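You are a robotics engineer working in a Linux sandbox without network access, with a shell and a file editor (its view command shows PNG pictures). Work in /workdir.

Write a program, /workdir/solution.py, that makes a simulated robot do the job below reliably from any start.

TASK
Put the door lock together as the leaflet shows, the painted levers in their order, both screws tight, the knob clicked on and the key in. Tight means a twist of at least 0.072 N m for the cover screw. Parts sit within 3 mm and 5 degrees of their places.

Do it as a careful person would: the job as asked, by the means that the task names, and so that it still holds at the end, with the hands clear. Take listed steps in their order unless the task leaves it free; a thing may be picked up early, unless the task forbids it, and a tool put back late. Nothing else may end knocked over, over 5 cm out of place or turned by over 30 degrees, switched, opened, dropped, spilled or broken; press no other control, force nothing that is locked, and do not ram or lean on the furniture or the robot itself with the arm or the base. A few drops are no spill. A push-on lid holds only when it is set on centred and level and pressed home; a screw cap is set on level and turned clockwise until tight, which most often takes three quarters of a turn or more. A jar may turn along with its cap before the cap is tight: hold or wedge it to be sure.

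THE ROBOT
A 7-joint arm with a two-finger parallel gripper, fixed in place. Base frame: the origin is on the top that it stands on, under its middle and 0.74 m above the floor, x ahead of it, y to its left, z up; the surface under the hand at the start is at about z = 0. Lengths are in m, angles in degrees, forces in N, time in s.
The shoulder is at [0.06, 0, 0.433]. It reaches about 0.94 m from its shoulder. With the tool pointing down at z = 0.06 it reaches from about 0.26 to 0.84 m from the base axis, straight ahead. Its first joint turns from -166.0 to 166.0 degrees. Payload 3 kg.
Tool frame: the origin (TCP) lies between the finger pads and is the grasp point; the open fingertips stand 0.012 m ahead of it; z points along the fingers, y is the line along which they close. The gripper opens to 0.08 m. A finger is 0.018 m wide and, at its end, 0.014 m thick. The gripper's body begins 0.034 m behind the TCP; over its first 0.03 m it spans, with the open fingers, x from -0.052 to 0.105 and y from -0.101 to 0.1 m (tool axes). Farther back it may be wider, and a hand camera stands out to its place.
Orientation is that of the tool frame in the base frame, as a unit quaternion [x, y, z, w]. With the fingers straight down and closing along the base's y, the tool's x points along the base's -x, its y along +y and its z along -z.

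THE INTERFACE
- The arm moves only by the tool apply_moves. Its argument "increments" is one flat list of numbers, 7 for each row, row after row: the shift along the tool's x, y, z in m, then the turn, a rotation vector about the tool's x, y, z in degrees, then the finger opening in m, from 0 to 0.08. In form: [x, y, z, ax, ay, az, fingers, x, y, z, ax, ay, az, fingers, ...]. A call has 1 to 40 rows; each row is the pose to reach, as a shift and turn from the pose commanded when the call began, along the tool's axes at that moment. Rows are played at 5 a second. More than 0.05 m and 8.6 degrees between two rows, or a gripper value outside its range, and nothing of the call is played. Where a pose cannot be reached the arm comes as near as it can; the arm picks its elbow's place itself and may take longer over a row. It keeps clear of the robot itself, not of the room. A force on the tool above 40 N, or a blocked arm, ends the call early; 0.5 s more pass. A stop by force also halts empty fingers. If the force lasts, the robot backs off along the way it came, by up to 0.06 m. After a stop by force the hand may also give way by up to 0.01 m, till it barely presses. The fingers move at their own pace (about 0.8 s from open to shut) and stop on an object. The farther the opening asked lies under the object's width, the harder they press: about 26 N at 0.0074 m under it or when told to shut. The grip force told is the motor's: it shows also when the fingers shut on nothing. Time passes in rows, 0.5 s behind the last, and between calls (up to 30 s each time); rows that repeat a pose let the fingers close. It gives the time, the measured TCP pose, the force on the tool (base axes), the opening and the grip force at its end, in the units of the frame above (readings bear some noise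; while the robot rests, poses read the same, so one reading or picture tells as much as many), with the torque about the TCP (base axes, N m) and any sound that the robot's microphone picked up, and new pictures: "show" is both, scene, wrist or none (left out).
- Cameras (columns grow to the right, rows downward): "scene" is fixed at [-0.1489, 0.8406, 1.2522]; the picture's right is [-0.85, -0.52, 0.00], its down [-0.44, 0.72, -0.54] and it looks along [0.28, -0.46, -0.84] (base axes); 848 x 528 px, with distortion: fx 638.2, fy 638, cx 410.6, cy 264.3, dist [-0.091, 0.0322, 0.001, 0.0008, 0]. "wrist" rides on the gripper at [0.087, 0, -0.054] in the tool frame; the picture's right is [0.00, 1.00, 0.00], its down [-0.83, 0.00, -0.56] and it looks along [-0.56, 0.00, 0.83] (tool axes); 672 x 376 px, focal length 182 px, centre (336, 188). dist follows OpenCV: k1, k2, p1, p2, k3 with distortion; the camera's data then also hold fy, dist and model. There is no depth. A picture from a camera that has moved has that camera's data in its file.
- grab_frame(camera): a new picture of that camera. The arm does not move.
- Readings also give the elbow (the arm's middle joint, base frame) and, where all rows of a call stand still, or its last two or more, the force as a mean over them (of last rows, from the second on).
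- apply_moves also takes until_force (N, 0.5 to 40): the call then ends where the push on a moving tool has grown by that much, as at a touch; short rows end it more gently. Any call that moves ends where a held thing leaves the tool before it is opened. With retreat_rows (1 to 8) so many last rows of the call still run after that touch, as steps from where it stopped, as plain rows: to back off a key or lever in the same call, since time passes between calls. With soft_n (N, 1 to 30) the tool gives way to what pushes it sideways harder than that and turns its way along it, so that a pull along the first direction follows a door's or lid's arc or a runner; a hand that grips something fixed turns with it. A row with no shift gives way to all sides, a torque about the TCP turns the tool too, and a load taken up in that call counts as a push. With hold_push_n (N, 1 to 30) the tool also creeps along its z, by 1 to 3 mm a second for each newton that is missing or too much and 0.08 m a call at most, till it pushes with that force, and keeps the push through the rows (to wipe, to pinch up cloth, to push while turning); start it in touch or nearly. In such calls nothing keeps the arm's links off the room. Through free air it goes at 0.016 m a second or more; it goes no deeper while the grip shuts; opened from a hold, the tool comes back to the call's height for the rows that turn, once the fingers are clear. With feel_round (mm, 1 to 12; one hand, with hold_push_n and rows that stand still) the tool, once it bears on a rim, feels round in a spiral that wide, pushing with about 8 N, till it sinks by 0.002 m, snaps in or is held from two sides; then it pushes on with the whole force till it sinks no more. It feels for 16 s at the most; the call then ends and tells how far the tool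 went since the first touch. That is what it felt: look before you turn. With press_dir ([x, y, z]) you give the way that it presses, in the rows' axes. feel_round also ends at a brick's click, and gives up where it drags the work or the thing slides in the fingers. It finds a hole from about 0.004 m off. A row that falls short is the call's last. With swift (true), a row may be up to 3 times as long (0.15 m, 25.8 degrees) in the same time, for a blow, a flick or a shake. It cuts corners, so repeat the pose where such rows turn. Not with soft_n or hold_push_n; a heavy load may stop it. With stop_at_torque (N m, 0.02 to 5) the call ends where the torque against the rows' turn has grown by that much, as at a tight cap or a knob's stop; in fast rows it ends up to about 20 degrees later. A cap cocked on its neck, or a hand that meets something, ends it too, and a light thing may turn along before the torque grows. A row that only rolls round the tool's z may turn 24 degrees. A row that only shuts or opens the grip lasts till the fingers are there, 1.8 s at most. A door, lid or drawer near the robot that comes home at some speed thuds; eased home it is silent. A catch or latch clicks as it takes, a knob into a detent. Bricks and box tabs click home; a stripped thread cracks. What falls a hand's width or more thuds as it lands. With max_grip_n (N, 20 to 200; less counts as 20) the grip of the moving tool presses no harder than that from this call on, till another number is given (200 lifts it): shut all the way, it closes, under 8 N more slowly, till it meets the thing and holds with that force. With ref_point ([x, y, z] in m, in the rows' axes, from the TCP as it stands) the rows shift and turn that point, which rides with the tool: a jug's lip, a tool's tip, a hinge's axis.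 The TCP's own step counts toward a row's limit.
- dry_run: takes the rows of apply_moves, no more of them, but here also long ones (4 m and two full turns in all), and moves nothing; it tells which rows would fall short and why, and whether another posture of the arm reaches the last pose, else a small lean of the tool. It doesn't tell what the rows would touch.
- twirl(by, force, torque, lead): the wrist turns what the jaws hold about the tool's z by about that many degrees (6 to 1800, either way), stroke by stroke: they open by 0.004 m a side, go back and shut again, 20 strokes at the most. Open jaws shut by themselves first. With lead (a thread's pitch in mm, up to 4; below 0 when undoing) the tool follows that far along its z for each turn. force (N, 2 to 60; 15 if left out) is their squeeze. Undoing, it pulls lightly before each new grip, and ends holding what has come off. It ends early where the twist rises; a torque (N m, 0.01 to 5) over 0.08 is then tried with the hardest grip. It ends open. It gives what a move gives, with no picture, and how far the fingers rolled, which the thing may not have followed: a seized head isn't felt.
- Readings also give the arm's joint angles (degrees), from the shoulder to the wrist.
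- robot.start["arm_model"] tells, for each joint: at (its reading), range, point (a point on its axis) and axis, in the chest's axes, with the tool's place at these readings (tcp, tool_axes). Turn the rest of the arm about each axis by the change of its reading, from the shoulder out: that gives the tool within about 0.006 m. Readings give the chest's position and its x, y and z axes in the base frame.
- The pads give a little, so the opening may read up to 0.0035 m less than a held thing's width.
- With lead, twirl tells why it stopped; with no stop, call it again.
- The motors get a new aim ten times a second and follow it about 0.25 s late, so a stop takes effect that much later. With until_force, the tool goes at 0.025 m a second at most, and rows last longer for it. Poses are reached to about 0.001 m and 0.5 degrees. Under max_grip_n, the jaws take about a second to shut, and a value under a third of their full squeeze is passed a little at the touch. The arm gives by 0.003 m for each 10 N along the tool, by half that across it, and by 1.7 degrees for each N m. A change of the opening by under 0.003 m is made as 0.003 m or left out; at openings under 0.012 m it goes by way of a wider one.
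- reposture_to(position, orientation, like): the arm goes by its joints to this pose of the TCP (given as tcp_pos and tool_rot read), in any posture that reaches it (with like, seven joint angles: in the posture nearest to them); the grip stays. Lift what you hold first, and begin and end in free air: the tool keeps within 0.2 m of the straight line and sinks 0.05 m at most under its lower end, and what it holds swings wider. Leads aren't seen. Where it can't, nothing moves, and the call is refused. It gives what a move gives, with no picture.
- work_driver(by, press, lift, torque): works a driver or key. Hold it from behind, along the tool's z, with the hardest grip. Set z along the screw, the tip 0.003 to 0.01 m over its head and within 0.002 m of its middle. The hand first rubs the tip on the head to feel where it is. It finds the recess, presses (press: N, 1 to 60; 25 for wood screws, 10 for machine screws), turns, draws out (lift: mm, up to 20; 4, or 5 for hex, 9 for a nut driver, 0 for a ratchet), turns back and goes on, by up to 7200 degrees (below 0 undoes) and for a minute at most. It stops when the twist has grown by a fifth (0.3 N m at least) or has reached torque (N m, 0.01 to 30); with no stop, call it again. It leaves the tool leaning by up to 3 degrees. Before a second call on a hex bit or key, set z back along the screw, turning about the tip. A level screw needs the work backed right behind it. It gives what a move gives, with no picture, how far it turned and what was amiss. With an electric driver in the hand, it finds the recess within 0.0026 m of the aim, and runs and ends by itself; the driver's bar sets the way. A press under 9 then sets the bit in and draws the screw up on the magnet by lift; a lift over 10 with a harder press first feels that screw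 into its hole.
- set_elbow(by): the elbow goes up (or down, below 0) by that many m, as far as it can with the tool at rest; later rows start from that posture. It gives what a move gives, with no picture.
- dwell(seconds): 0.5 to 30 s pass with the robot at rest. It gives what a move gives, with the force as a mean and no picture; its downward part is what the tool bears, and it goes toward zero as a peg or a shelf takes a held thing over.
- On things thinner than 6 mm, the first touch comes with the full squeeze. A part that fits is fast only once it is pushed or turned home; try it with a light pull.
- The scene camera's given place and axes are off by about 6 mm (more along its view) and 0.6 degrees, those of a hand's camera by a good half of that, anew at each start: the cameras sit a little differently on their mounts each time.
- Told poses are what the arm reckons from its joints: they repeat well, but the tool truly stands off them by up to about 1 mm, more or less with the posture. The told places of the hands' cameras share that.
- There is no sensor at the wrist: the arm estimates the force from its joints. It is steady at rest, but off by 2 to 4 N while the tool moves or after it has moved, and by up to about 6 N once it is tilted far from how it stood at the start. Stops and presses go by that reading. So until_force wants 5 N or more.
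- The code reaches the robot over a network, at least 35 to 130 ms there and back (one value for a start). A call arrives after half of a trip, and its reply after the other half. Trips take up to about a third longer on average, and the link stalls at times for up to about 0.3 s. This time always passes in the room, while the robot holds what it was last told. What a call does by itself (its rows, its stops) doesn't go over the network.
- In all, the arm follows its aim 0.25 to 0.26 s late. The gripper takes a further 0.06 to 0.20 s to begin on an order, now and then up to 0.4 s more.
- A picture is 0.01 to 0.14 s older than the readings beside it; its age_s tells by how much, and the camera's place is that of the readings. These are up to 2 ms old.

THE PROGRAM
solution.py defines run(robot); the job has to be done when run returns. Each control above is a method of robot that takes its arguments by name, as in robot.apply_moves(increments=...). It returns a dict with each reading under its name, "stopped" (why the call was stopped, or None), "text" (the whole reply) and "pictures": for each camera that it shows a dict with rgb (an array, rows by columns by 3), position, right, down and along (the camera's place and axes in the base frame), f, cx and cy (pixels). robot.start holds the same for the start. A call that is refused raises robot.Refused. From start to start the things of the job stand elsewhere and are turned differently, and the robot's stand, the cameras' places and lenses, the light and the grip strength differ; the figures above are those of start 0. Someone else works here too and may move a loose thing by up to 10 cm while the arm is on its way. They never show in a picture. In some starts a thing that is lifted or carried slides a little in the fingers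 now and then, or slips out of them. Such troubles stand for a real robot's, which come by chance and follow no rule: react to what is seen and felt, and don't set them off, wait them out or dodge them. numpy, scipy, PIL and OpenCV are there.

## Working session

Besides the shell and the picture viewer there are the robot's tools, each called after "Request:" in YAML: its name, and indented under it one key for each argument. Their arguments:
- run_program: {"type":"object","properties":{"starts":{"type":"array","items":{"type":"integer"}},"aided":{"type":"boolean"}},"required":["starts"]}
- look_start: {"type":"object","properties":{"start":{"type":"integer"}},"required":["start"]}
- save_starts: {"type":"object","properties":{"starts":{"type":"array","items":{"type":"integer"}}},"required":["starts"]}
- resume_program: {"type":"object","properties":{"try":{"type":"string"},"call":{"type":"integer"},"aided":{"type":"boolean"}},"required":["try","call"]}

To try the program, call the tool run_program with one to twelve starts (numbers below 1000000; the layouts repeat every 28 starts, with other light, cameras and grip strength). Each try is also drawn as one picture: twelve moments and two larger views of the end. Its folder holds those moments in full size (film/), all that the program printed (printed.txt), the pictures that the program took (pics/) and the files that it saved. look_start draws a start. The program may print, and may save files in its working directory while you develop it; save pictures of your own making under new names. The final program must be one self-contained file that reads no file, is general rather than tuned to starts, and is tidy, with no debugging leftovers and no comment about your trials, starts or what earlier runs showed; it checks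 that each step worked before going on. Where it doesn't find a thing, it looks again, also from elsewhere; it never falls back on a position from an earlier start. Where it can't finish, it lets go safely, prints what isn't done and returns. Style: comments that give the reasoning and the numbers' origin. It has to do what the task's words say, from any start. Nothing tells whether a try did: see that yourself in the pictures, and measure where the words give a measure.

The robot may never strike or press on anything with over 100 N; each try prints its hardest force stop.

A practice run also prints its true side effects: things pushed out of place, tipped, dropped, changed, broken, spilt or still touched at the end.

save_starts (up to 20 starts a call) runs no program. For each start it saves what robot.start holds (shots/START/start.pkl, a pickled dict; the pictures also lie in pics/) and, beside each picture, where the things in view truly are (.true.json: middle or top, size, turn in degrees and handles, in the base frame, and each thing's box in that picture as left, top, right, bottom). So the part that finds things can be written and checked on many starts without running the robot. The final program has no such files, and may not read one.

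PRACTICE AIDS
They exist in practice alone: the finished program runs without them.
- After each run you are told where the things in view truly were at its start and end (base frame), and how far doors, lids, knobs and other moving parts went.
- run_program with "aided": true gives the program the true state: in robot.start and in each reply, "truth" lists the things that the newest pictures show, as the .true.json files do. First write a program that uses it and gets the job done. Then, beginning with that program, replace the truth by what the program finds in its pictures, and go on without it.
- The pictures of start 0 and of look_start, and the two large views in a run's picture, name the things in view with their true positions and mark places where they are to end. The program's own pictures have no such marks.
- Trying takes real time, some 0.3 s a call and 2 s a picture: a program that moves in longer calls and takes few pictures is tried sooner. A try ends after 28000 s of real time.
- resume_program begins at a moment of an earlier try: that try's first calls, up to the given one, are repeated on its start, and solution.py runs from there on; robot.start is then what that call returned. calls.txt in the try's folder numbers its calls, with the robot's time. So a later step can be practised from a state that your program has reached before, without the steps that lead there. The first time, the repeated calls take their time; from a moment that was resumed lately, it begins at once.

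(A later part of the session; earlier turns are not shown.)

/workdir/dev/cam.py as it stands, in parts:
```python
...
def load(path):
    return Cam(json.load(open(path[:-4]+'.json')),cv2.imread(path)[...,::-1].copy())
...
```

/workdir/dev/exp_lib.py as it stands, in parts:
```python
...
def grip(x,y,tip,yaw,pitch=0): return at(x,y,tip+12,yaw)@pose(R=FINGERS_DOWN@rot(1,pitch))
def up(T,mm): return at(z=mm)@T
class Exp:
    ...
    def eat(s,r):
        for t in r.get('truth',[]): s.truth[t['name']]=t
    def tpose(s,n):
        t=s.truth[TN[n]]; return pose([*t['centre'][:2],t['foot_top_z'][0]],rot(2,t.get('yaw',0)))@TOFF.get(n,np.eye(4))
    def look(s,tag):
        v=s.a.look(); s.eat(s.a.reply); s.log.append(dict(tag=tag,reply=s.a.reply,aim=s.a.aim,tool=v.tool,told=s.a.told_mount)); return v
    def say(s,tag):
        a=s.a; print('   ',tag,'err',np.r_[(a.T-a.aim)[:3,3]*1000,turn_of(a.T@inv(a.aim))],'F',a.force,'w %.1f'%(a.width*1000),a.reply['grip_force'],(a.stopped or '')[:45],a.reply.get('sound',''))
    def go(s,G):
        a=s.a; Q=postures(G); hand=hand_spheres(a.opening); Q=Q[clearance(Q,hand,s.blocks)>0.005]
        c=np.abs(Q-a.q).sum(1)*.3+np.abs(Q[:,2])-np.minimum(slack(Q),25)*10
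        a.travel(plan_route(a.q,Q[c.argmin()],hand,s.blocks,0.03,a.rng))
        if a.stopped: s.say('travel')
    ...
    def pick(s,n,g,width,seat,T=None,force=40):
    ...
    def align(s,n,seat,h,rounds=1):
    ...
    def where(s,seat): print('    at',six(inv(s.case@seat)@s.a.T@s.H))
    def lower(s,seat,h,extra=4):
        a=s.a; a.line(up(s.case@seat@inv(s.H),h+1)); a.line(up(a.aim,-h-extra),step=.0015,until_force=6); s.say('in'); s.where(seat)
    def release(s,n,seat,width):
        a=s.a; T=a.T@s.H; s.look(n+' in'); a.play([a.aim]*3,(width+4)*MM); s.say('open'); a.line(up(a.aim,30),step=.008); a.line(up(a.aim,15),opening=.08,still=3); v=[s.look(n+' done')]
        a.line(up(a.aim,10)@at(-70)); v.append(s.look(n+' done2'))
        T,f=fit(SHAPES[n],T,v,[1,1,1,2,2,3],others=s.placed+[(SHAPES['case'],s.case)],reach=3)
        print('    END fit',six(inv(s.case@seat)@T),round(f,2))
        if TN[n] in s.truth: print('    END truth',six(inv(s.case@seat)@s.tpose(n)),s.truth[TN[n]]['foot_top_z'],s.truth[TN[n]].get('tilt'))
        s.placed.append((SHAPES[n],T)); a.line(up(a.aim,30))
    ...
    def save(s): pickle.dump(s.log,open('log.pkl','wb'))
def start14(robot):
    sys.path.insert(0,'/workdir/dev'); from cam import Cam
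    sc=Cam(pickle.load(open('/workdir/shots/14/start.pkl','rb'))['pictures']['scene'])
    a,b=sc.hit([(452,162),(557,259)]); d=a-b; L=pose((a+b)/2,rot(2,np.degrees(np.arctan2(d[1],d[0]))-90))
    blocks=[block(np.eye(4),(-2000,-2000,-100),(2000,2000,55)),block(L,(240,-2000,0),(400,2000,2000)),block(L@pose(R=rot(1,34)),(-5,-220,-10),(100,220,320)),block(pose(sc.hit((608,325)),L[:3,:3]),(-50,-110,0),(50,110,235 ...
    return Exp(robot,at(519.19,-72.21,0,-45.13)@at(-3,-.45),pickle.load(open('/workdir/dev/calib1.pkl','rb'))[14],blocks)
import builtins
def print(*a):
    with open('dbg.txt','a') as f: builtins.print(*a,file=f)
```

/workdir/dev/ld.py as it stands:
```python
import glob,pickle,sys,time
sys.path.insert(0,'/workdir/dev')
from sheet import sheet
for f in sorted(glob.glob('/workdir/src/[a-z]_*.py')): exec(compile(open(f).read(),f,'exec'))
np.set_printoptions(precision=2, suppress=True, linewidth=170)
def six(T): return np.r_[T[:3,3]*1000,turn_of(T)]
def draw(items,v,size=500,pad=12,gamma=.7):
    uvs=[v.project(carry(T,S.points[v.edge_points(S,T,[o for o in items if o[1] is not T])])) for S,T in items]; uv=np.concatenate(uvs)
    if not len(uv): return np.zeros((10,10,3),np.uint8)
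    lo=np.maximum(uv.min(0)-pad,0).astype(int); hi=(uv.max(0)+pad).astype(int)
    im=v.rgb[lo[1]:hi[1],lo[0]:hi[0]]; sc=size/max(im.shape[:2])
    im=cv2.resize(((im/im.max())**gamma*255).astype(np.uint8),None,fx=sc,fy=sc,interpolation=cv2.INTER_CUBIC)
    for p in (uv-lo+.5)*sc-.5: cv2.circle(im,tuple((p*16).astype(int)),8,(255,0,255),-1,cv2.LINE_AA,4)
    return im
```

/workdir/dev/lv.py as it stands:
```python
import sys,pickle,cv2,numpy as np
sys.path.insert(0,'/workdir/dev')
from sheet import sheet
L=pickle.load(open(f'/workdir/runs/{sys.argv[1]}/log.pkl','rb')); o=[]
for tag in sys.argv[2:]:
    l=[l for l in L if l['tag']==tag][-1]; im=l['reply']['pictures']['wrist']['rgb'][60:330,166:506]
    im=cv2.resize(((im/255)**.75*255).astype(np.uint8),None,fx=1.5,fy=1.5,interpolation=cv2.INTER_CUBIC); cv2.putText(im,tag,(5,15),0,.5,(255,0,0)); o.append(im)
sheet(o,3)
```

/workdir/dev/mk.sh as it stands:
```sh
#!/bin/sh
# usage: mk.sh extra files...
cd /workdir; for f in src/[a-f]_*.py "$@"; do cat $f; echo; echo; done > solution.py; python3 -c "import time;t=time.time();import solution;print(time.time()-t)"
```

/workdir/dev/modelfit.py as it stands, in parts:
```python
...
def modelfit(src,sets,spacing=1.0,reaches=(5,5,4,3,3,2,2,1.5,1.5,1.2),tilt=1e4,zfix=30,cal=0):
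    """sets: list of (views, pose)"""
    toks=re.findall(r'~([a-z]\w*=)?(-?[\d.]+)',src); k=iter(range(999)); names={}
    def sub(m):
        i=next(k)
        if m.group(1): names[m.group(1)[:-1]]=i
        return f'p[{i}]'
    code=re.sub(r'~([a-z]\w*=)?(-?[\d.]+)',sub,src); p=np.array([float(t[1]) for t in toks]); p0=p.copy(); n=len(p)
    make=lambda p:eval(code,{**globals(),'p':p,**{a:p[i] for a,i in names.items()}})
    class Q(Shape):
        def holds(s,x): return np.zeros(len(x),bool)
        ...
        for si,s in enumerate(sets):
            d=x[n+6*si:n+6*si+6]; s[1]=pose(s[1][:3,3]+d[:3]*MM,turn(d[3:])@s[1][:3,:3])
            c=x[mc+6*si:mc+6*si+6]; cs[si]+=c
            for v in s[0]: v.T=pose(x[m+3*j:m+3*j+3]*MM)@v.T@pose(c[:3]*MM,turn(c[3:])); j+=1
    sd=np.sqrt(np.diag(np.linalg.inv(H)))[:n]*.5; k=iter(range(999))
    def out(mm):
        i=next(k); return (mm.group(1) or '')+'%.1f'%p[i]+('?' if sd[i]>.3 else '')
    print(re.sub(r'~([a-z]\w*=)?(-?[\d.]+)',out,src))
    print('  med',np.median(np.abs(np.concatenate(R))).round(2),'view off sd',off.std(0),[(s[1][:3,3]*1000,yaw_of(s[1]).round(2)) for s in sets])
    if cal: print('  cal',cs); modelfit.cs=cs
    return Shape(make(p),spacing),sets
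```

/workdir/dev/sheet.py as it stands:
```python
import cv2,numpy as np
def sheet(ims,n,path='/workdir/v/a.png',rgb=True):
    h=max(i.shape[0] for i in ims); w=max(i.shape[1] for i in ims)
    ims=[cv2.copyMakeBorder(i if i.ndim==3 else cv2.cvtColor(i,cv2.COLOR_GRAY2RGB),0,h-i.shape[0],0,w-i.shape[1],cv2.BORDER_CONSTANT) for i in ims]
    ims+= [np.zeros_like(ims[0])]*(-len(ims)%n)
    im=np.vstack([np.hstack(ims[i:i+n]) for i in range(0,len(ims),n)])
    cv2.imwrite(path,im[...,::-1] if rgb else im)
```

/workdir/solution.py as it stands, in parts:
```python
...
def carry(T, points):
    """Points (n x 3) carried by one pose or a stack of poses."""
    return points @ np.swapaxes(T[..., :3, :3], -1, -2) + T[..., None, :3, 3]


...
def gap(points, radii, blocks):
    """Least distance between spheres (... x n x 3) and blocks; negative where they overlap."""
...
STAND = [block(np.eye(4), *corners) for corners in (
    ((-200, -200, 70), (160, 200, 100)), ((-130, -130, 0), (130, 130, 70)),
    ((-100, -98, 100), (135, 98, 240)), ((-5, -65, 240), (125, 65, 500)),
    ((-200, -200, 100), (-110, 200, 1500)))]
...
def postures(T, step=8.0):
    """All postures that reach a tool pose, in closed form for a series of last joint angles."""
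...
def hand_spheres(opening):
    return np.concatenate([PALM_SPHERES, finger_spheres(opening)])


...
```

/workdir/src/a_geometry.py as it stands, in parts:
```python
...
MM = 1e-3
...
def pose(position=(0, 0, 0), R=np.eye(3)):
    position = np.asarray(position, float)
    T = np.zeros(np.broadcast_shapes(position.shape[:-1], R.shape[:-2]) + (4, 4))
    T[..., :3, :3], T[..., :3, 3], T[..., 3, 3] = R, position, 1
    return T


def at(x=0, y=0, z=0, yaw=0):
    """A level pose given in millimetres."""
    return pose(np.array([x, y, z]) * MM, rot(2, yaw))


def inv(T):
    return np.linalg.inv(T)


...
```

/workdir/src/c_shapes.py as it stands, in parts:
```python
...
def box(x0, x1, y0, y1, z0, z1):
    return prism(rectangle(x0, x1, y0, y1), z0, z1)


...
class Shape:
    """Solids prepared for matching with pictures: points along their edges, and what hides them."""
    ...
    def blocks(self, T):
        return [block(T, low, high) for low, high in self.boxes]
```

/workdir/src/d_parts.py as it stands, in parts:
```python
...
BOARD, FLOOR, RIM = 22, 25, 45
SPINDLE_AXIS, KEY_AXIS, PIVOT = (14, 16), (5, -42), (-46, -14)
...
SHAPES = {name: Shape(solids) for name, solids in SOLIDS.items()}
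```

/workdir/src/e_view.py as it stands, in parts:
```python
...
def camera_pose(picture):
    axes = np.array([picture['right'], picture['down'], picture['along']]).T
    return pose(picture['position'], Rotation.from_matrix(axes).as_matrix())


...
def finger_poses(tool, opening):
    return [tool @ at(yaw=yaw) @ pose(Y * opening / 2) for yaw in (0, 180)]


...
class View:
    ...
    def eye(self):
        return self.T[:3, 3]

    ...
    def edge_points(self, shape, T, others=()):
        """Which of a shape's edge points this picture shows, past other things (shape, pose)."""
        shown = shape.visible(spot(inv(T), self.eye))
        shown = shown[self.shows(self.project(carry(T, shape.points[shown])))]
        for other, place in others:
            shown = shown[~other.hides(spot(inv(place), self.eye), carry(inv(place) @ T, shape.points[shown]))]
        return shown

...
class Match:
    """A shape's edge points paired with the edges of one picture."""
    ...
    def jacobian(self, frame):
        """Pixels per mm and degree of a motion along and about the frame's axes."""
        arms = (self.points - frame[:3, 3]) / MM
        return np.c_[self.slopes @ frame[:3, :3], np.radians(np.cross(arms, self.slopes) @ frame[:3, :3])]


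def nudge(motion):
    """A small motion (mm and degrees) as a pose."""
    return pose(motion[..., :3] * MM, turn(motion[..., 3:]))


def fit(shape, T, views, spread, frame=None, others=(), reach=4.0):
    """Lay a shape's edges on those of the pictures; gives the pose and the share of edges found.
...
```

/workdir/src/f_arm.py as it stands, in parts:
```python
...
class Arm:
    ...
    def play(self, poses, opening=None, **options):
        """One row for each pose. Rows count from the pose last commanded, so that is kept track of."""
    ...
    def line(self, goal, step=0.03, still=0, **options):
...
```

View /workdir/v/a.png

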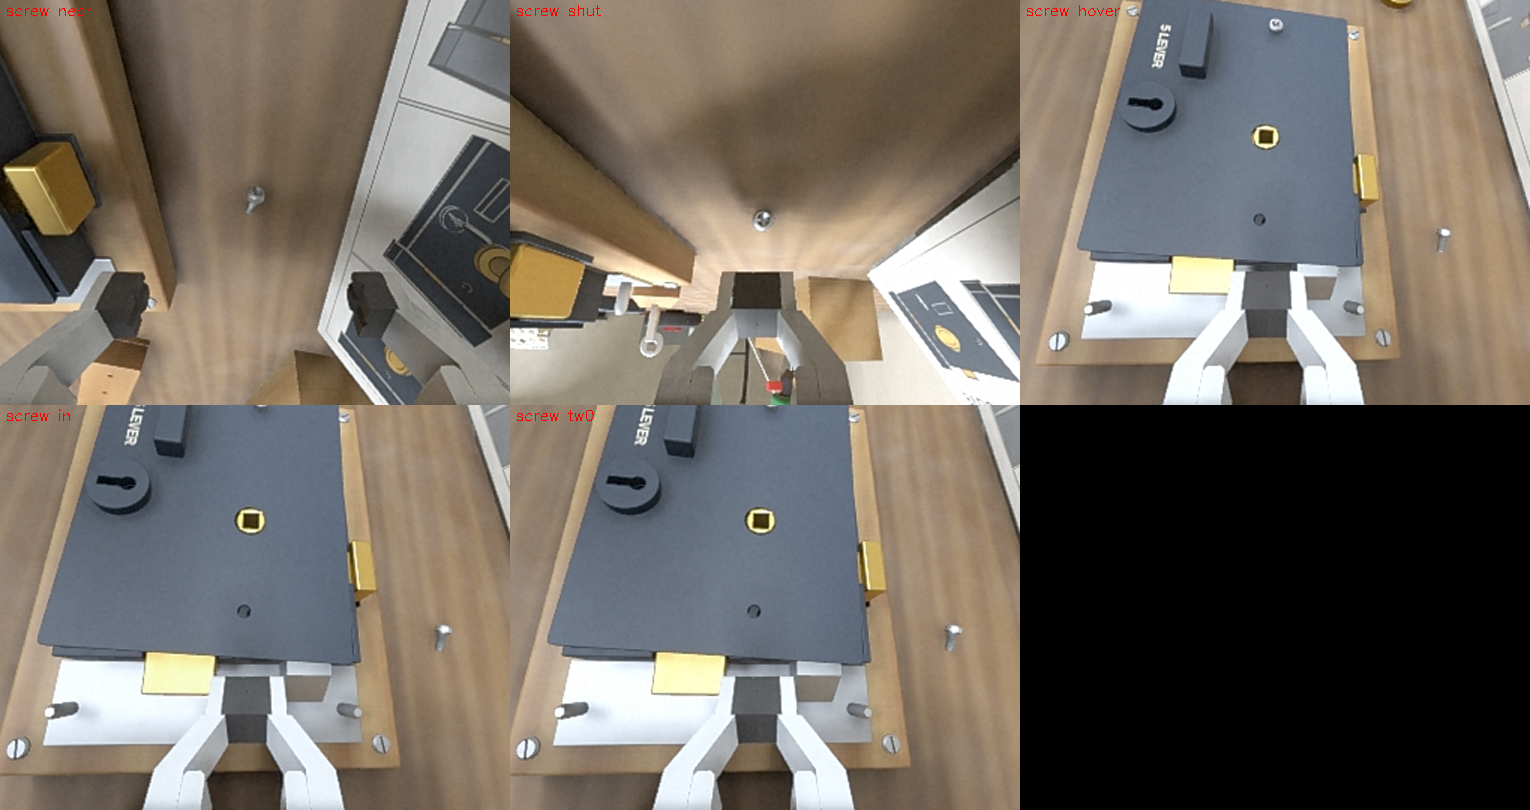

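```bash
cd /workdir; cat > dev/exp1.py <<'E'
def extra(r): print('    ',[l for l in r['text'].split('\n') if l.split(':')[0] not in ('tool_rot','joint angles','elbow','chest position','chest axes','mean force','gripper_width','grip_force') and 'joints allow' not in l])
def run(robot):
    e=start14(robot); a=e.a
    e.placed=[(SHAPES['cover'],e.case@at(0,0,RIM))]
    try:
        for n,g,w,seat,h in (('keep',grip(0,0,8,90),31,at(100.5,0,FLOOR),21),('key',grip(0,0,50,90),8,at(*KEY_AXIS,FLOOR),33),
                ('spindle',grip(0,0,36,90),8,at(*SPINDLE_AXIS,FLOOR),27),('rose',grip(0,0,1.5,90),40,at(*SPINDLE_AXIS,48),37),('knob',grip(0,0,26,0),33,at(*SPINDLE_AXIS,58),27)):
            e.eat(robot.grab_frame(camera='scene'))
            if n=='knob': g=grip(0,0,26,0)
            e.pick(n,g,w,seat); e.align(n,seat,h,2); e.lower(seat,h,2); extra(a.reply)
            if (inv(e.case@seat)@a.T@e.H)[2,3]>.002:
                e.look(n+' stuck'); a.play([a.aim]*5,hold_push_n=20 if n=='knob' else 8,feel_round=3); extra(a.reply); e.where(seat)
                a.line(up(a.aim,-(inv(e.case@seat)@a.T@e.H)[2,3]*1000-2),step=.002,until_force=8); extra(a.reply); e.where(seat)
            e.release(n,seat,w); e.blocks+=SHAPES[n].blocks(e.case@seat)
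    finally: e.save()
E
dev/mk.sh dev/exp_lib.py dev/exp1.py
```

```text
0.798759937286377
```

Request:
resume_program:
  try: "009_start14"
  call: 300
  aided: true

```text
start 14: the program crashed; ended at 393 s after 4 calls; force stops 0; side effects: none; picture: runs/011_start14/film.png
truly, at the start (base frame, m): deadbolt middle [0.283, 0.394, 0.012], turned -88.0 degrees; red-painted lock lever middle [0.299, 0.256, 0.016], turned -48.0 degrees; blue-painted lock lever middle [0.182, 0.151, 0.016], turned -48.0 degrees; yellow-painted lock lever middle [0.335, 0.29, 0.016], turned -48.0 degrees; green-painted lock lever middle [0.26, 0.221, 0.016], turned -48.0 degrees; orange-painted lock lever middle [0.22, 0.185, 0.016], turned -48.0 degrees; latch bolt middle [0.297, -0.112, 0.009], turned 178.0 degrees; lock cover middle [0.564, -0.357, 0.007], turned -67.0 degrees; bolt keep middle [0.721, -0.495, 0.012], turned 64.0 degrees; follower middle [0.357, -0.19, 0.011], turned -154.0 degrees; latch spring middle [0.612, 0.048, 0.007], turned 55.0 degrees; snib middle [0.628, -0.003, 0.01], turned -52.0 degrees; square spindle middle [0.714, -0.264, 0.033], turned -69.0 degrees; door key middle [0.734, -0.304, 0.042], turned -69.0 degrees; knob rose middle [0.489, 0.149, 0.01], turned 119.0 degrees; oval door knob middle [0.157, -0.186, 0.024], turned -49.0 degrees
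truly, at the end (base frame, m): deadbolt middle [0.529, -0.104, 0.035], turned -45.0 degrees; blue-painted lock lever middle [0.182, 0.151, 0.016], turned -48.0 degrees; green-painted lock lever middle [0.259, 0.221, 0.016], turned -47.0 degrees; orange-painted lock lever middle [0.22, 0.185, 0.016], turned -48.0 degrees; latch bolt middle [0.578, -0.076, 0.034], turned -45.0 degrees; lock cover middle [0.517, -0.07, 0.052], turned -45.0 degrees; bolt keep middle [0.721, -0.495, 0.012], turned 64.0 degrees; follower middle [0.542, -0.066, 0.036], turned -46.0 degrees; snib middle [0.585, -0.047, 0.035], turned -45.0 degrees; square spindle middle [0.714, -0.264, 0.033], turned -69.0 degrees; door key middle [0.734, -0.304, 0.042], turned -69.0 degrees; knob rose middle [0.489, 0.149, 0.01], turned 119.0 degrees; oval door knob middle [0.157, -0.186, 0.024], turned -49.0 degrees; ribbed board middle [0.309, 0.168, 0.008], turned -48.0 degrees; leaflet middle [0.699, 0.156, 0.133], turned -46.0 degrees; pin block middle [0.71, -0.253, 0.012], turned -69.0 degrees
Traceback (most recent call last):
  File "solution.py", line 750, in run
    e.pick(n,g,w,seat); e.align(n,seat,h,2); e.lower(seat,h,2); extra(a.reply)
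    ~~~~~~^^^^^^^^^^^^
  File "solution.py", line 687, in pick
    a.play([a.aim],0.08); s.go(up(T@g,70)); v=[s.look(n+' far')]
                          ~~~~^^^^^^^^^^^^
  File "solution.py", line 675, in go
    a=s.a; Q=postures(G); hand=hand_spheres(a.opening); Q=Q[clearance(Q,hand,s.blocks)>0.005]
                                                            ~~~~~~~~~^^^^^^^^^^^^^^^^^
  File "solution.py", line 235, in clearance
    least = np.minimum(gap(points, radii, blocks), gap(points[..., 2:, :], radii[2:], STAND))
                       ~~~^^^^^^^^^^^^^^^^^^^^^^^
  File "solution.py", line 106, in gap
    low, high = flat.min(0), flat.max(0)
                ~~~~~~~~^^^
ValueError: zero-size array to reduction operation minimum which has no identity
```

```bash
cd /workdir; cat runs/011*/dbg.txt | cut -c1-330 | grep -v 'open err\|shut err'
```

```text
keep grip yaw -90.0
```

```bash
cd /workdir; sed -i "s/            if n=='knob': g=grip(0,0,26,0)/            if n=='keep': g=grip(0,20,8,90,20)\n            if n=='knob': g=max((grip(0,0,22,0,p) for p in (-70,-60,60,70)),key=lambda g:max(e.ok(e.tpose(n)@g),e.ok(e.tpose(n)@g@at(yaw=180)))); print(six(g))/" dev/exp1.py; dev/mk.sh dev/exp_lib.py dev/exp1.py; python3 -c "
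from solution import *
import builtins
for p in (-20,20,-30,30):
  for y in (0,180):
    G=up(at(721,-495,0,64)@grip(0,20,8,90,p)@at(yaw=y),70); builtins.print(p,y,len(postures(G)))
h=hand_spheres(.08)
for p in (-80,-70,-60,60,70,80):
  for y in (0,180):
    G=at(157,-186,0,-49)@grip(0,0,22,0,p)@at(yaw=y); builtins.print(p,y,len(postures(G)),gap(carry(G,h[:,:3]),h[:,3],STAND))
"
```

```text
0.7107644081115723
-20 0 0
-20 180 0
20 0 9
20 180 10
-30 0 0
-30 180 0
30 0 9
30 180 15
-80 0 13 -0.04194058829545975
-80 180 20 -0.04194058829545975
-70 0 30 -0.03846261437982321
-70 180 36 -0.03846261437982321
-60 0 53 -0.03799999763816595
-60 180 51 -0.03799999763816595
60 0 19 0.010425067886710167
60 180 17 -0.0010005391314625751
70 0 19 0.017069518014788627
70 180 17 0.009307215258479117
80 0 19 0.023630821526050567
80 180 15 0.01855640885233879
```

```bash
cd /workdir; python3 - <<'E'
s=open('dev/exp1.py').read()
i=s.index("            if n=='knob'"); j=s.index("            e.pick(")
s=s[:i]+'''            T=None
            if n=='knob':
                T=e.tpose(n); g=grip(0,0,24,0,68); e.go(T@at(100,0,60)@g); a.line(T@at(60)@g); v=e.look('knob side')
                T,f=fit(SHAPES[n],T,[v],[3,3,.5,.3,.3,3]); a.line(T@g,step=.005,until_force=8); e.say('side'); a.play([a.aim]*7,0); a.line(T@at(0,0,4)@g)
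                T=T@at(150); a.line(up(T@g,4),step=.01); a.line(up(T@g,-1),step=.001,until_force=6); e.say('set'); a.play([a.aim]*5,.08); a.line(T@at(50,0,20)@g); a.line(up(a.aim,80))
                g=grip(0,0,26,0); e.eat(robot.grab_frame(camera='scene'))
'''+s[j:].replace("e.pick(n,g,w,seat)","e.pick(n,g,w,seat,T=T)")
open('dev/exp1.py','w').write(s)
E
dev/mk.sh dev/exp_lib.py dev/exp1.py
```

```text
0.6402420997619629
```

Request:
resume_program:
  try: "009_start14"
  call: 300
  aided: true

```text
start 14: the program ran to its end; ended at 695 s after 201 calls; force stops 0; side effects: none; picture: runs/012_start14/film.png
truly, at the start (base frame, m): deadbolt middle [0.283, 0.394, 0.012], turned -88.0 degrees; red-painted lock lever middle [0.299, 0.256, 0.016], turned -48.0 degrees; blue-painted lock lever middle [0.182, 0.151, 0.016], turned -48.0 degrees; yellow-painted lock lever middle [0.335, 0.29, 0.016], turned -48.0 degrees; green-painted lock lever middle [0.26, 0.221, 0.016], turned -48.0 degrees; orange-painted lock lever middle [0.22, 0.185, 0.016], turned -48.0 degrees; latch bolt middle [0.297, -0.112, 0.009], turned 178.0 degrees; lock cover middle [0.564, -0.357, 0.007], turned -67.0 degrees; bolt keep middle [0.721, -0.495, 0.012], turned 64.0 degrees; follower middle [0.357, -0.19, 0.011], turned -154.0 degrees; latch spring middle [0.612, 0.048, 0.007], turned 55.0 degrees; snib middle [0.628, -0.003, 0.01], turned -52.0 degrees; square spindle middle [0.714, -0.264, 0.033], turned -69.0 degrees; door key middle [0.734, -0.304, 0.042], turned -69.0 degrees; knob rose middle [0.489, 0.149, 0.01], turned 119.0 degrees; oval door knob middle [0.157, -0.186, 0.024], turned -49.0 degrees
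truly, at the end (base frame, m): deadbolt middle [0.529, -0.104, 0.035], turned -45.0 degrees; blue-painted lock lever middle [0.182, 0.151, 0.016], turned -48.0 degrees; green-painted lock lever middle [0.259, 0.221, 0.016], turned -47.0 degrees; orange-painted lock lever middle [0.22, 0.185, 0.016], turned -48.0 degrees; latch bolt middle [0.576, -0.074, 0.034], turned -45.0 degrees; lock cover middle [0.516, -0.07, 0.052], turned -45.0 degrees; bolt keep middle [0.586, -0.141, 0.049], turned -42.0 degrees; snib middle [0.585, -0.047, 0.035], turned -45.0 degrees; door key middle [0.491, -0.105, 0.065], turned -45.0 degrees; knob rose middle [0.538, -0.069, 0.053], turned -41.0 degrees; cover screw middle [0.659, -0.013, 0.003], turned 172.0 degrees; cover screw middle [0.579, -0.238, 0.008], turned -60.0 degrees; oval door knob middle [0.537, -0.069, 0.082], turned -43.0 degrees; pin block middle [0.71, -0.253, 0.012], turned -69.0 degrees; cross screwdriver middle [0.848, -0.135, 0.101], turned -65.0 degrees; leaflet middle [0.699, 0.156, 0.133], turned -46.0 degrees
truly, parts that move: way bar (green end pushed in: it drives in; red: o slides from -5 (shut) to 5 (open) mm: 5 at the start, 5 to 5 on the way, 5 at the end; electric cross screwdriver shaft turns from 0 (shut) to 360 (open) degrees: 0 at the start, 0 to 0 on the way, 0 at the end
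```

```bash
cd /workdir; cat runs/012*/dbg.txt | cut -c1-330 | grep -v 'open err\|shut err'
```

```text
keep grip yaw -90.0
    fit [ 0.2   0.47 -1.96 -0.03  0.04  0.03] 0.83
    down err [ 0.12  0.34  0.27  0.1   0.14 -0.08] F [-1.7  0.2  0.9] w 43.0 0.1  
    held [ 1.09 -0.1   0.71 -0.16  0.02  0.12] 0.91
    case [ 0.01  0.27 -1.17  0.   -0.    0.01] 0.94 held [ 1.05 -0.33  0.68 -0.12  0.02 -0.03] 0.91 off [-0.37  0.48 22.18  0.6  -0.16  0.01]
    case [-1.04 -0.52 -0.29  0.    0.    0.05] 0.94 held [ 0.98 -0.34  0.68 -0.14  0.19  0.05] 0.93 off [ 0.57  0.43 20.95  0.07  0.11 -0.14]
    in err [ 0.  0.  0.  0.  0. -0.] F [-1.2 -0.4  0.1] w 30.7 39.8 stopped in row 5: the force on the tool chang 
    at [ 0.06  0.22 18.67 -0.07 -0.03 -0.11]
     ['clock: 429.8', 'tcp_pos: [0.6018, -0.1257, 0.0625]', 'ft_force: [-1.2, -0.4, 0.1]', 'wrist_torque: [0.12, -0.13, 0.19]', "stopped in row 5: the force on the tool changed by as much as was asked; the commanded pose now lies on the row's line, as far along as the tool got"]
     ['clock: 447.7', 'tcp_pos: [0.5992, -0.1277, 0.06]', 'ft_force: [-2.4, -8.0, 9.1]', 'wrist_torque: [0.11, -0.13, 0.24]', 'the tool went since the first touch: [-0.0026, -0.0022, -0.0024]']
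    at [-0.08 -2.78 15.92  0.55  2.7   3.28]
     ['clock: 448.9', 'tcp_pos: [0.5997, -0.1276, 0.0608]', 'ft_force: [-2.6, -0.9, 2.3]', 'wrist_torque: [0.12, -0.23, 0.24]', "stopped in row 3: the force on the tool changed by as much as was asked; the commanded pose now lies on the row's line, as far along as the tool got"]
    at [ 0.14 -2.38 16.75  0.49  2.84  3.25]
    END fit [ 0.11 -0.93 15.59 -0.03  3.68  3.2 ] 0.57
    END truth [-1.28 -1.3   5.46  0.    0.    4.06] [0.029, 0.069] 12
key grip yaw -90.0
    fit [ 0.71 -0.18 -0.05  0.02 -0.44  0.16] 0.65
    down err [-0.17  0.   -0.15  0.2   0.02 -0.18] F [-0.9  1.9  0.9] w 19.7 0.0  
    held [ 0.36 -0.2  -0.22 -0.04  0.06 -0.8 ] 0.54
    case [ 1.37  0.06  0.41  0.   -0.01 -0.04] 0.81 held [ 0.54 -0.24 -0.22 -0.27  0.19 -0.66] 0.63 off [-0.95  0.56 32.36 -0.2  -0.23  0.24]
    case [ 0.03  0.17 -0.15  0.01 -0.    0.01] 0.81 held [ 0.56 -0.3  -0.23 -0.36  0.24 -0.76] 0.62 off [-0.31 -0.29 33.31  0.01  0.29 -0.16]
    in err [ 0.  0.  0.  0.  0. -0.] F [-0.5  1.4  0.2] w 4.8 40.1 stopped in row 5: the force on the tool chang 
    at [ 0.22 -0.24 29.93 -0.22  0.11 -0.09]
     ['clock: 492.0', 'tcp_pos: [0.4912, -0.1035, 0.1155]', 'ft_force: [-0.5, 1.4, 0.2]', 'wrist_torque: [-0.06, -0.14, -0.03]', "stopped in row 5: the force on the tool changed by as much as was asked; the commanded pose now lies on the row's line, as far along as the tool got"]
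     ['clock: 501.0', 'tcp_pos: [0.4883, -0.1008, 0.0907]', 'ft_force: [-1.1, 0.0, 2.0]', 'wrist_torque: [0.05, -0.24, 0.12]', 'the tool went since the first touch: [-0.0031, 0.0028, -0.0245]', 'stopped in row 5: it sank and bears again, or is held from two sides; the commanded pose is now the measured one']
    at [-3.61 -0.71  5.14 -0.52 -0.01 -0.09]
     ['clock: 502.3', 'tcp_pos: [0.4883, -0.1009, 0.0907]', 'ft_force: [-2.2, 0.5, 5.0]', 'wrist_torque: [0.14, -0.06, 0.03]', "stopped in row 3: the force on the tool changed by as much as was asked; the commanded pose now lies on the row's line, as far along as the tool got"]
    at [-3.54 -0.78  5.14 -0.52 -0.01 -0.09]
    END fit [-3.75 -0.79  5.2  -0.37  0.33 -1.55] 0.62
    END truth [-3.27 -0.15  5.2   0.    0.   -0.91] [0.029, 0.102] 1
spindle grip yaw -90.0
    fit [ 0.17  0.19 -0.09 -0.04 -0.11  0.26] 0.58
    down err [ 0.07  0.1  -0.01  0.11  0.   -0.17] F [-0.6  0.3 -0.3] w 20.4 0.0  
    held [ 1.44 -0.38 -0.26 -0.11  0.09 -0.27] 0.5
    case [-0.33 -0.23  0.46 -0.    0.   -0.01] 0.63 held [ 1.5  -0.33 -0.23 -0.35  0.16 -0.24] 0.81 off [ 0.18  0.72 26.74  0.03  0.    0.09]
    case [ 0.06  0.2  -0.16 -0.    0.   -0.02] 0.63 held [ 1.56 -0.36 -0.23 -0.45  0.28 -0.23] 0.86 off [-0.34 -0.22 26.78 -0.09  0.09  0.11]
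    in err [ 0.  0.  0.  0. -0. -0.] F [-0.7  0.7  0.8] w 7.4 40.2 stopped in row 5: the force on the tool chang 
    at [ 0.07 -0.39 25.42 -0.15  0.15  0.13]
     ['clock: 539.5', 'tcp_pos: [0.5388, -0.0681, 0.0973]', 'ft_force: [-0.7, 0.7, 0.8]', 'wrist_torque: [-0.09, -0.11, -0.06]', "stopped in row 5: the force on the tool changed by as much as was asked; the commanded pose now lies on the row's line, as far along as the tool got"]
     ['clock: 545.9', 'tcp_pos: [0.5379, -0.0678, 0.0729]', 'ft_force: [-0.9, 0.4, 1.2]', 'wrist_torque: [-0.06, -0.11, 0.13]', 'the tool went since the first touch: [-0.002, 0.0016, -0.0225]', 'stopped in row 5: it sank and bears again, or is held from two sides; the commanded pose is now the measured one']
    at [-0.55 -1.52  1.05 -1.01 -0.12  0.17]
     ['clock: 547.2', 'tcp_pos: [0.538, -0.0678, 0.0729]', 'ft_force: [-0.8, -0.1, 1.5]', 'wrist_torque: [-0.11, -0.1, 0.11]', "stopped in row 2: the force on the tool changed by as much as was asked; the commanded pose now lies on the row's line, as far along as the tool got"]
    at [-0.48 -1.45  1.05 -1.01 -0.12  0.17]
    END fit [-0.2  -0.87  1.15 -0.62 -0.23 -0.09] 0.67
    END truth [-0.09  0.1   0.89  0.    0.    0.13] [0.025, 0.081] 0
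rose grip yaw -90.0
    fit [  1.82  -0.2    5.96   2.93 -14.63  -0.51] 0.8
    down err [ 0.  0.  0.  0. -0.  0.] F [0.3 0.7 0.8] w 52.1 0.1 stopped in row 7: the force on the tool chang 
    held [-0.49 -0.21  5.13 -0.23 -0.46 -1.35] 0.81
    case [ 0.24 -0.12  0.09 -0.01  0.   -0.02] 0.79 held [ 0.06 -0.25  5.21 -0.03 -0.23 -1.41] 0.77 off [ 0.17  0.64 37.   -0.03 -0.42 -0.14]
    case [ 0.1   0.02  0.02 -0.01 -0.    0.01] 0.8 held [ 0.06 -0.24  5.19  0.03 -0.23 -1.44] 0.78 off [-0.32  0.09 36.67  0.23 -0.06 -0.11]
    in err [ 0.  0.  0. -0.  0.  0.] F [-1.1  1.   2.1] w 38.4 38.9 stopped in row 27: the force on the tool chan 
    at [-0.59  0.23  0.19  0.17  0.11  0.01]
     ['clock: 598.0', 'tcp_pos: [0.5378, -0.0687, 0.0661]', 'ft_force: [-1.1, 1.0, 2.1]', 'wrist_torque: [-0.19, -0.12, 0.03]', "stopped in row 27: the force on the tool changed by as much as was asked; the commanded pose now lies on the row's line, as far along as the tool got"]
    END fit [0.2  0.62 0.43 0.05 0.66 0.11] 0.78
    END truth [-0.43  0.19  0.79  0.    0.    4.14] [0.048, 0.058] 0
    side err [ 0.63  0.15  0.2  -0.02 -0.02  0.12] F [-0.6  1.8  0.8] w 79.9 0.1  
    set err [ 0.  0.  0.  0.  0. -0.] F [0.2 4.  1.7] w 31.9 39.8 stopped in row 6: the force on the tool chang 
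knob grip yaw 180.0
    fit [ 0.94  0.41  0.08 -0.03  0.07 -0.43] 0.61
    down err [ 0.03 -0.14  0.22 -0.13 -0.28  0.25] F [-1.1  0.6  0.8] w 45.1 0.1  
    held [-0.18 -0.45  0.28 -0.1   0.38  0.22] 0.48
    case [-0.49 -0.64 -0.34 -0.    0.01 -0.15] 0.68 held [-0.13 -0.55  0.17 -0.23  0.42  0.99] 0.55 off [ 0.53  0.8  26.97 -0.4  -0.01 -0.63]
    case [-0.36  0.17 -0.04  0.    0.    0.08] 0.78 held [-0.1  -0.6   0.14 -0.26  0.45  1.36] 0.56 off [ 0.17  0.   27.08  0.2   0.21 -0.21]
    in err [ 0.  0.  0. -0.  0. -0.] F [-0.1  0.7  0.9] w 31.9 40.2 stopped in row 19: the force on the tool chan 
    at [ 0.33  0.17  2.52  0.23 -0.06 -0.1 ]
     ['clock: 667.1', 'tcp_pos: [0.5378, -0.0689, 0.0975]', 'ft_force: [-0.1, 0.7, 0.9]', 'wrist_torque: [-0.11, -0.05, 0.07]', "stopped in row 19: the force on the tool changed by as much as was asked; the commanded pose now lies on the row's line, as far along as the tool got"]
     ['clock: 684.7', 'tcp_pos: [0.5376, -0.0695, 0.0948]', 'ft_force: [1.5, 3.8, -3.1]', 'wrist_torque: [-0.26, -0.03, 0.03]', 'the tool went since the first touch: [-0.0004, -0.0004, -0.0026]', 'heard: snap', 'stopped in row 5: it sank and bears again, or is held from two sides; the commanded pose is now the measured one']
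    at [ 0.52  0.39 -0.18  1.42  0.08 -0.2 ]
     ['clock: 685.5', 'tcp_pos: [0.5377, -0.0694, 0.0947]', 'ft_force: [1.3, 6.2, 0.9]', 'wrist_torque: [-0.24, 0.02, 0.05]']
    at [ 0.52  0.54 -0.28  1.42  0.08 -0.09]
    END fit [ 0.63  1.8   1.2   2.17 -0.03  1.9 ] 0.57
    END truth [-0.32 -0.02  1.16  0.    0.    2.21] [0.058, 0.106] 0
```

```bash
cd /workdir; python3 dev/lv.py 012_start14 'keep hover' 'keep done2' 'key hover' 'key done' 'spindle hover' 'knob hover'
```

```text
(no output)
```

View /workdir/v/a.png

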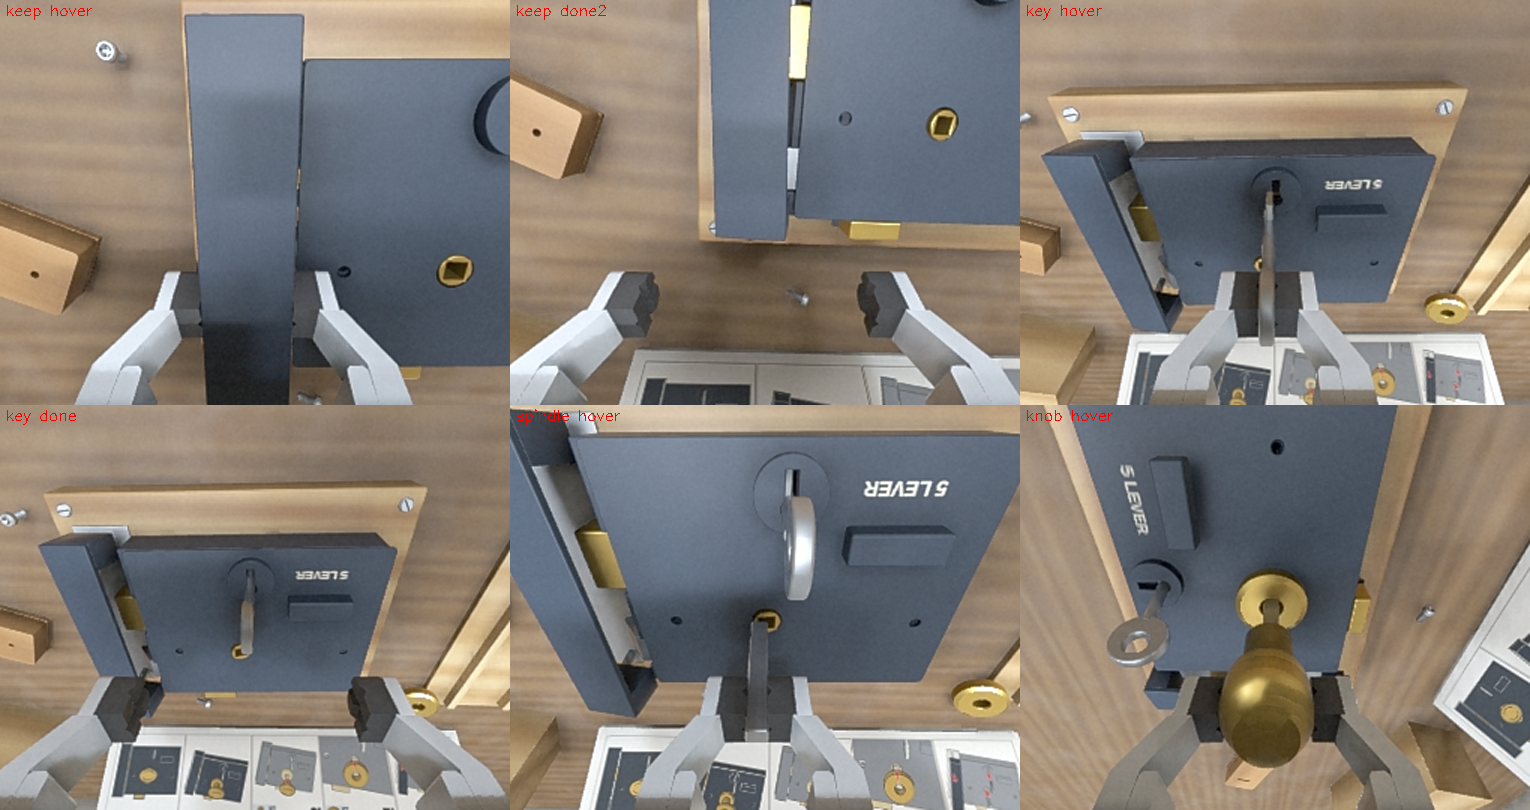

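```bash
cd /workdir
cd dev; cat > t.py <<'E'
import pickle,glob
seen={}
for f in glob.glob('../runs/0[01]*_start14/log.pkl'):
    for l in pickle.load(open(f,'rb')):
        for t in (l[5] if isinstance(l,tuple) else l['reply']['truth']): seen[t['name']]=t
for k,t in seen.items():
    if 'lever' not in k and k not in ('deadbolt','latch bolt','lock cover','bolt keep','follower','latch spring','snib','square spindle','door key','knob rose','cover screw','oval door knob'): print({a:b for a,b in t.items() if a not in ('box',)})
E
python3 t.py | cut -c1-260
```

```text
{'name': 'pin block', 'centre': [0.71, -0.253, 0.012], 'size': [0.158, 0.04, 0.023], 'yaw': -69.0, 'tilt': 0, 'foot_top_z': [0.0, 0.023]}
{'name': 'way bar (green end pushed in: it drives in; red: o', 'centre': [0.878, -0.214, 0.108], 'moves': 'slides', 'axis': [-0.91, -0.42, -0.01], 'now': 0.005, 'shut_open': [-0.005, 0.005]}
{'name': 'electric cross screwdriver shaft', 'centre': [0.883, -0.211, 0.055], 'moves': 'turns', 'axis': [-0.01, -0.01, 1.0], 'pivot': [0.883, -0.211, 0.006], 'now': 0.0, 'shut_open': [0.0, 360.0]}
{'name': 'electric cross screwdriver', 'centre': [0.882, -0.212, 0.159], 'size': [0.042, 0.042, 0.134], 'yaw': -65.0, 'tilt': 0, 'foot_top_z': [0.092, 0.226]}
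{'name': 'tool block', 'centre': [0.865, -0.172, 0.035], 'size': [0.19, 0.07, 0.07], 'yaw': -65.0, 'tilt': 0, 'foot_top_z': [0.0, 0.07]}
{'name': 'leaflet', 'centre': [0.699, 0.156, 0.133], 'size': [0.42, 0.193, 0.265], 'yaw': -46.0, 'tilt': 0, 'foot_top_z': [0.0, 0.265]}
{'name': 'cross screwdriver', 'centre': [0.848, -0.135, 0.101], 'size': [0.032, 0.028, 0.19], 'yaw': -65.0, 'tilt': 1, 'foot_top_z': [0.006, 0.196]}
{'name': 'ribbed board', 'centre': [0.309, 0.168, 0.008], 'size': [0.26, 0.256, 0.015], 'yaw': -48.0, 'tilt': 0, 'foot_top_z': [0.0, 0.015]}
```

```bash
cd /workdir/dev; cat > mf.py <<'E'
import re,copy
from ld import *
def reframe(v,F):
    v=copy.copy(v); v.T=inv(F)@v.T; v.others=[(S,inv(F)@T) for S,T in getattr(v,'others',[])]; return v
def modelfit(src,sets,spacing=1.0,reaches=(4,3,3,2,2,1.5,1.5,1.2),pose_sd=(5,5,.2,.01,.01,5),view_sd=.35,cal_sd=(1e-4,)*6,par_sd=2):
    pat=r'~([a-z]\w*=)?(-?[\d.]+)'; toks=re.findall(pat,src); k=iter(range(999)); names={}
    def sub(m):
        i=next(k)
        if m.group(1): names[m.group(1)[:-1]]=i
        return f'p[{i}]'
    code=re.sub(pat,sub,src); p=np.array([float(t[1]) for t in toks]); p0=p.copy(); n=len(p)
    make=lambda p:eval(code,{**globals(),'p':p,**{a:p[i] for a,i in names.items()}})
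    class Q(Shape):
        def holds(s,x): return np.zeros(len(x),bool)
    e0=Q(make(p),999).edges[:,:2]; dE=np.array([(Q(make(p+.01*d),999).edges[:,:2]-e0)/.01 for d in np.eye(n)]).reshape((n,)+e0.shape)
    sets=[[[copy.copy(v) for v in V],T] for V,T in sets]; nv=sum(len(s[0]) for s in sets); m=n+6*len(sets); mc=m+3*nv; N=mc+6
    prior=1/np.r_[np.full(n,par_sd),np.tile(pose_sd,len(sets)),np.full(3*nv,view_sd),cal_sd]**2; tot=np.zeros(N)
    for reach in reaches:
        S=Shape(make(p),spacing); H=np.diag(prior); g=-prior*tot; j=0; R=[]
        for si,(V,T) in enumerate(sets):
            for v in V:
                i=v.edge_points(S,T,getattr(v,'others',[]))
                if len(i)>3:
                    M=Match(v,S,T,i,reach); R.append((M.support.sum(),M.extent.sum())); sh=S.share[i][:,None]
                    J=np.c_[((dE[:,S.edge[i],0]*(1-sh)+dE[:,S.edge[i],1]*sh)*(M.slopes@T[:3,:3])).sum(-1).T,M.jacobian(T),-M.slopes,-M.jacobian(v.T)]
                    ix=np.r_[:n,n+6*si:n+6*si+6,m+3*j:m+3*j+3,mc:N]; H[np.ix_(ix,ix)]+=J.T*M.weights@J; g[ix]+=J.T*M.weights@M.errors
                j+=1
        x=np.linalg.solve(H,g); tot+=x; p=p+x[:n]; j=0
        for si,s in enumerate(sets):
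            s[1]=s[1]@nudge(x[n+6*si:n+6*si+6])
            for v in s[0]: v.T=pose(x[m+3*j:m+3*j+3]*MM)@v.T@nudge(x[mc:]); j+=1
    sd=np.sqrt(np.diag(np.linalg.inv(H)))[:n]*.5; k=iter(range(999))
    def out(mm):
        i=next(k); return (mm.group(1) or '')+'%.1f'%p[i]+('?' if sd[i]>.3 else '')
    print(re.sub(pat,out,src)); R=np.sum(R,0)
    print('  found %.2f'%(R[0]/R[1]),'view off',tot[m:mc].reshape(-1,3).std(0),'pose',tot[n:m].reshape(-1,6).mean(0),'cal',tot[mc:]); modelfit.cal=tot[mc:]
    return Shape(make(p),spacing),sets
def explog(mount=None):
    out=[]
    for r in ('008','009','010','012'):
        for l in pickle.load(open(f'../runs/{r}_start14/log.pkl','rb')):
            p=l['reply']['pictures']['wrist']; v=View(camera_pose(p)@inv(TOLD),TOLD@(nudge(pickle.load(open('calib1.pkl','rb'))[14]) if mount is None else mount),p,l['reply']['gripper_width'])
            v.tag=l['tag']; v.l=l; v.run=r; out.append(v)
    return out
TOLD=pose([.08667,0,-.053],Rotation.from_matrix(np.array([[0,1,0],[-.827,0,-.5622],[-.5622,0,.827]]).T).as_matrix())
E
cat > t.py <<'E'
from mf import *
V=explog(); print(V[0].f,V[0].centre,six(inv(TOLD)@V[0].l['told']),pickle.load(open('calib1.pkl','rb'))[14])
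W=[]
for v in V:
    if v.tag=='fingers' or v.tag.endswith(('far','above')):
        for F in finger_poses(v.tool,v.opening):
            w=reframe(v,F); w.clear=np.ones_like(v.clear); W.append(w)
S,sets=modelfit('[box(-~a=8.7,a,~1.3,~9,~-5.5,12)]',[(W,np.eye(4))],pose_sd=[1e-4]*6,view_sd=1e-3,cal_sd=[3,3,3,.01,.01,.01],spacing=.7)
o=[draw([(S,np.eye(4))],sets[0][0][k],300,pad=8) for k in (0,1,4,7,10)]
M=nudge(pickle.load(open('calib1.pkl','rb'))[14])@nudge(modelfit.cal); pickle.dump(M,open('mount14.pkl','wb')); print(six(M))
V=explog(M)
def go(src,tags,T,ks,**kw):
    S,sets=modelfit(src,[([v for v in V if re.search(tags,v.tag)],T)],spacing=3,reaches=(9,9,7,7,5,4,3,2,1.5),par_sd=20,**kw); o.extend(draw([(S,sets[0][1])],sets[0][0][k],300) for k in ks)
go('[box(-~a=130,a,-~b=128,b,0,~t=6)]+[box(x-w,x+w,-c,c,t,~15) for w,c in [(~4,~128)] for x in (~-102,~-42,~42,~102)]','lever (far|top|near)|rose (far|top)',at(309,168,0,-48),(0,1,9))
go('[[[np.array([(-~a=210,~b=-95,0),(a,b,0),(a,~c=82,~d=263),(-a,c,d)])],[np.array([(-a,c,d),(a,c,d),(a,b,0),(-a,b,0)])]]]','(snib|spring|rose|screw) (far|top|near)|fingers',at(699,156,0,-46),(0,6),pose_sd=(5,.01,.01,.01,.01,2))
sheet(o,5)
E
python3 t.py
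```

```text
181.7 [335.5 187.5] [ 0.38  0.28  0.43 -0.01 -0.13 -0.08] [ 2.91 -0.61 -4.13 -0.18 -0.12  0.14]
[box(-a=8.7,a,0.1,9.4,-3.0,12)]
  found 0.63 view off [0. 0. 0.] pose [-0. -0. -0. -0. -0.  0.] cal [ 0.17 -1.08  1.5   0.   -0.   -0.01]
[ 3.07 -1.69 -2.62 -0.18 -0.12  0.13]
[box(-a=130.3,a,-b=128.0,b,0,t=1.5)]+[box(x-w,x+w,-c,c,t,10.0) for w,c in [(3.8,128.3)] for x in (-102.6,-42.3,40.3,100.7)]
  found 0.72 view off [0.45 0.49 0.39] pose [ 0.13 -0.17  1.7  -0.02 -0.01 -0.1 ] cal [ 0. -0.  0.  0.  0. -0.]
[[[np.array([(-a=212.0,b=-94.5,0),(a,b,0),(a,c=68.9?,d=269.7?),(-a,c,d)])],[np.array([(-a,c,d),(a,c,d),(a,b,0),(-a,b,0)])]]]
  found 0.74 view off [0.46 0.48 0.59] pose [ 0.4  -0.    0.   -0.01  0.   -0.23] cal [-0. -0.  0.  0.  0. -0.]
```

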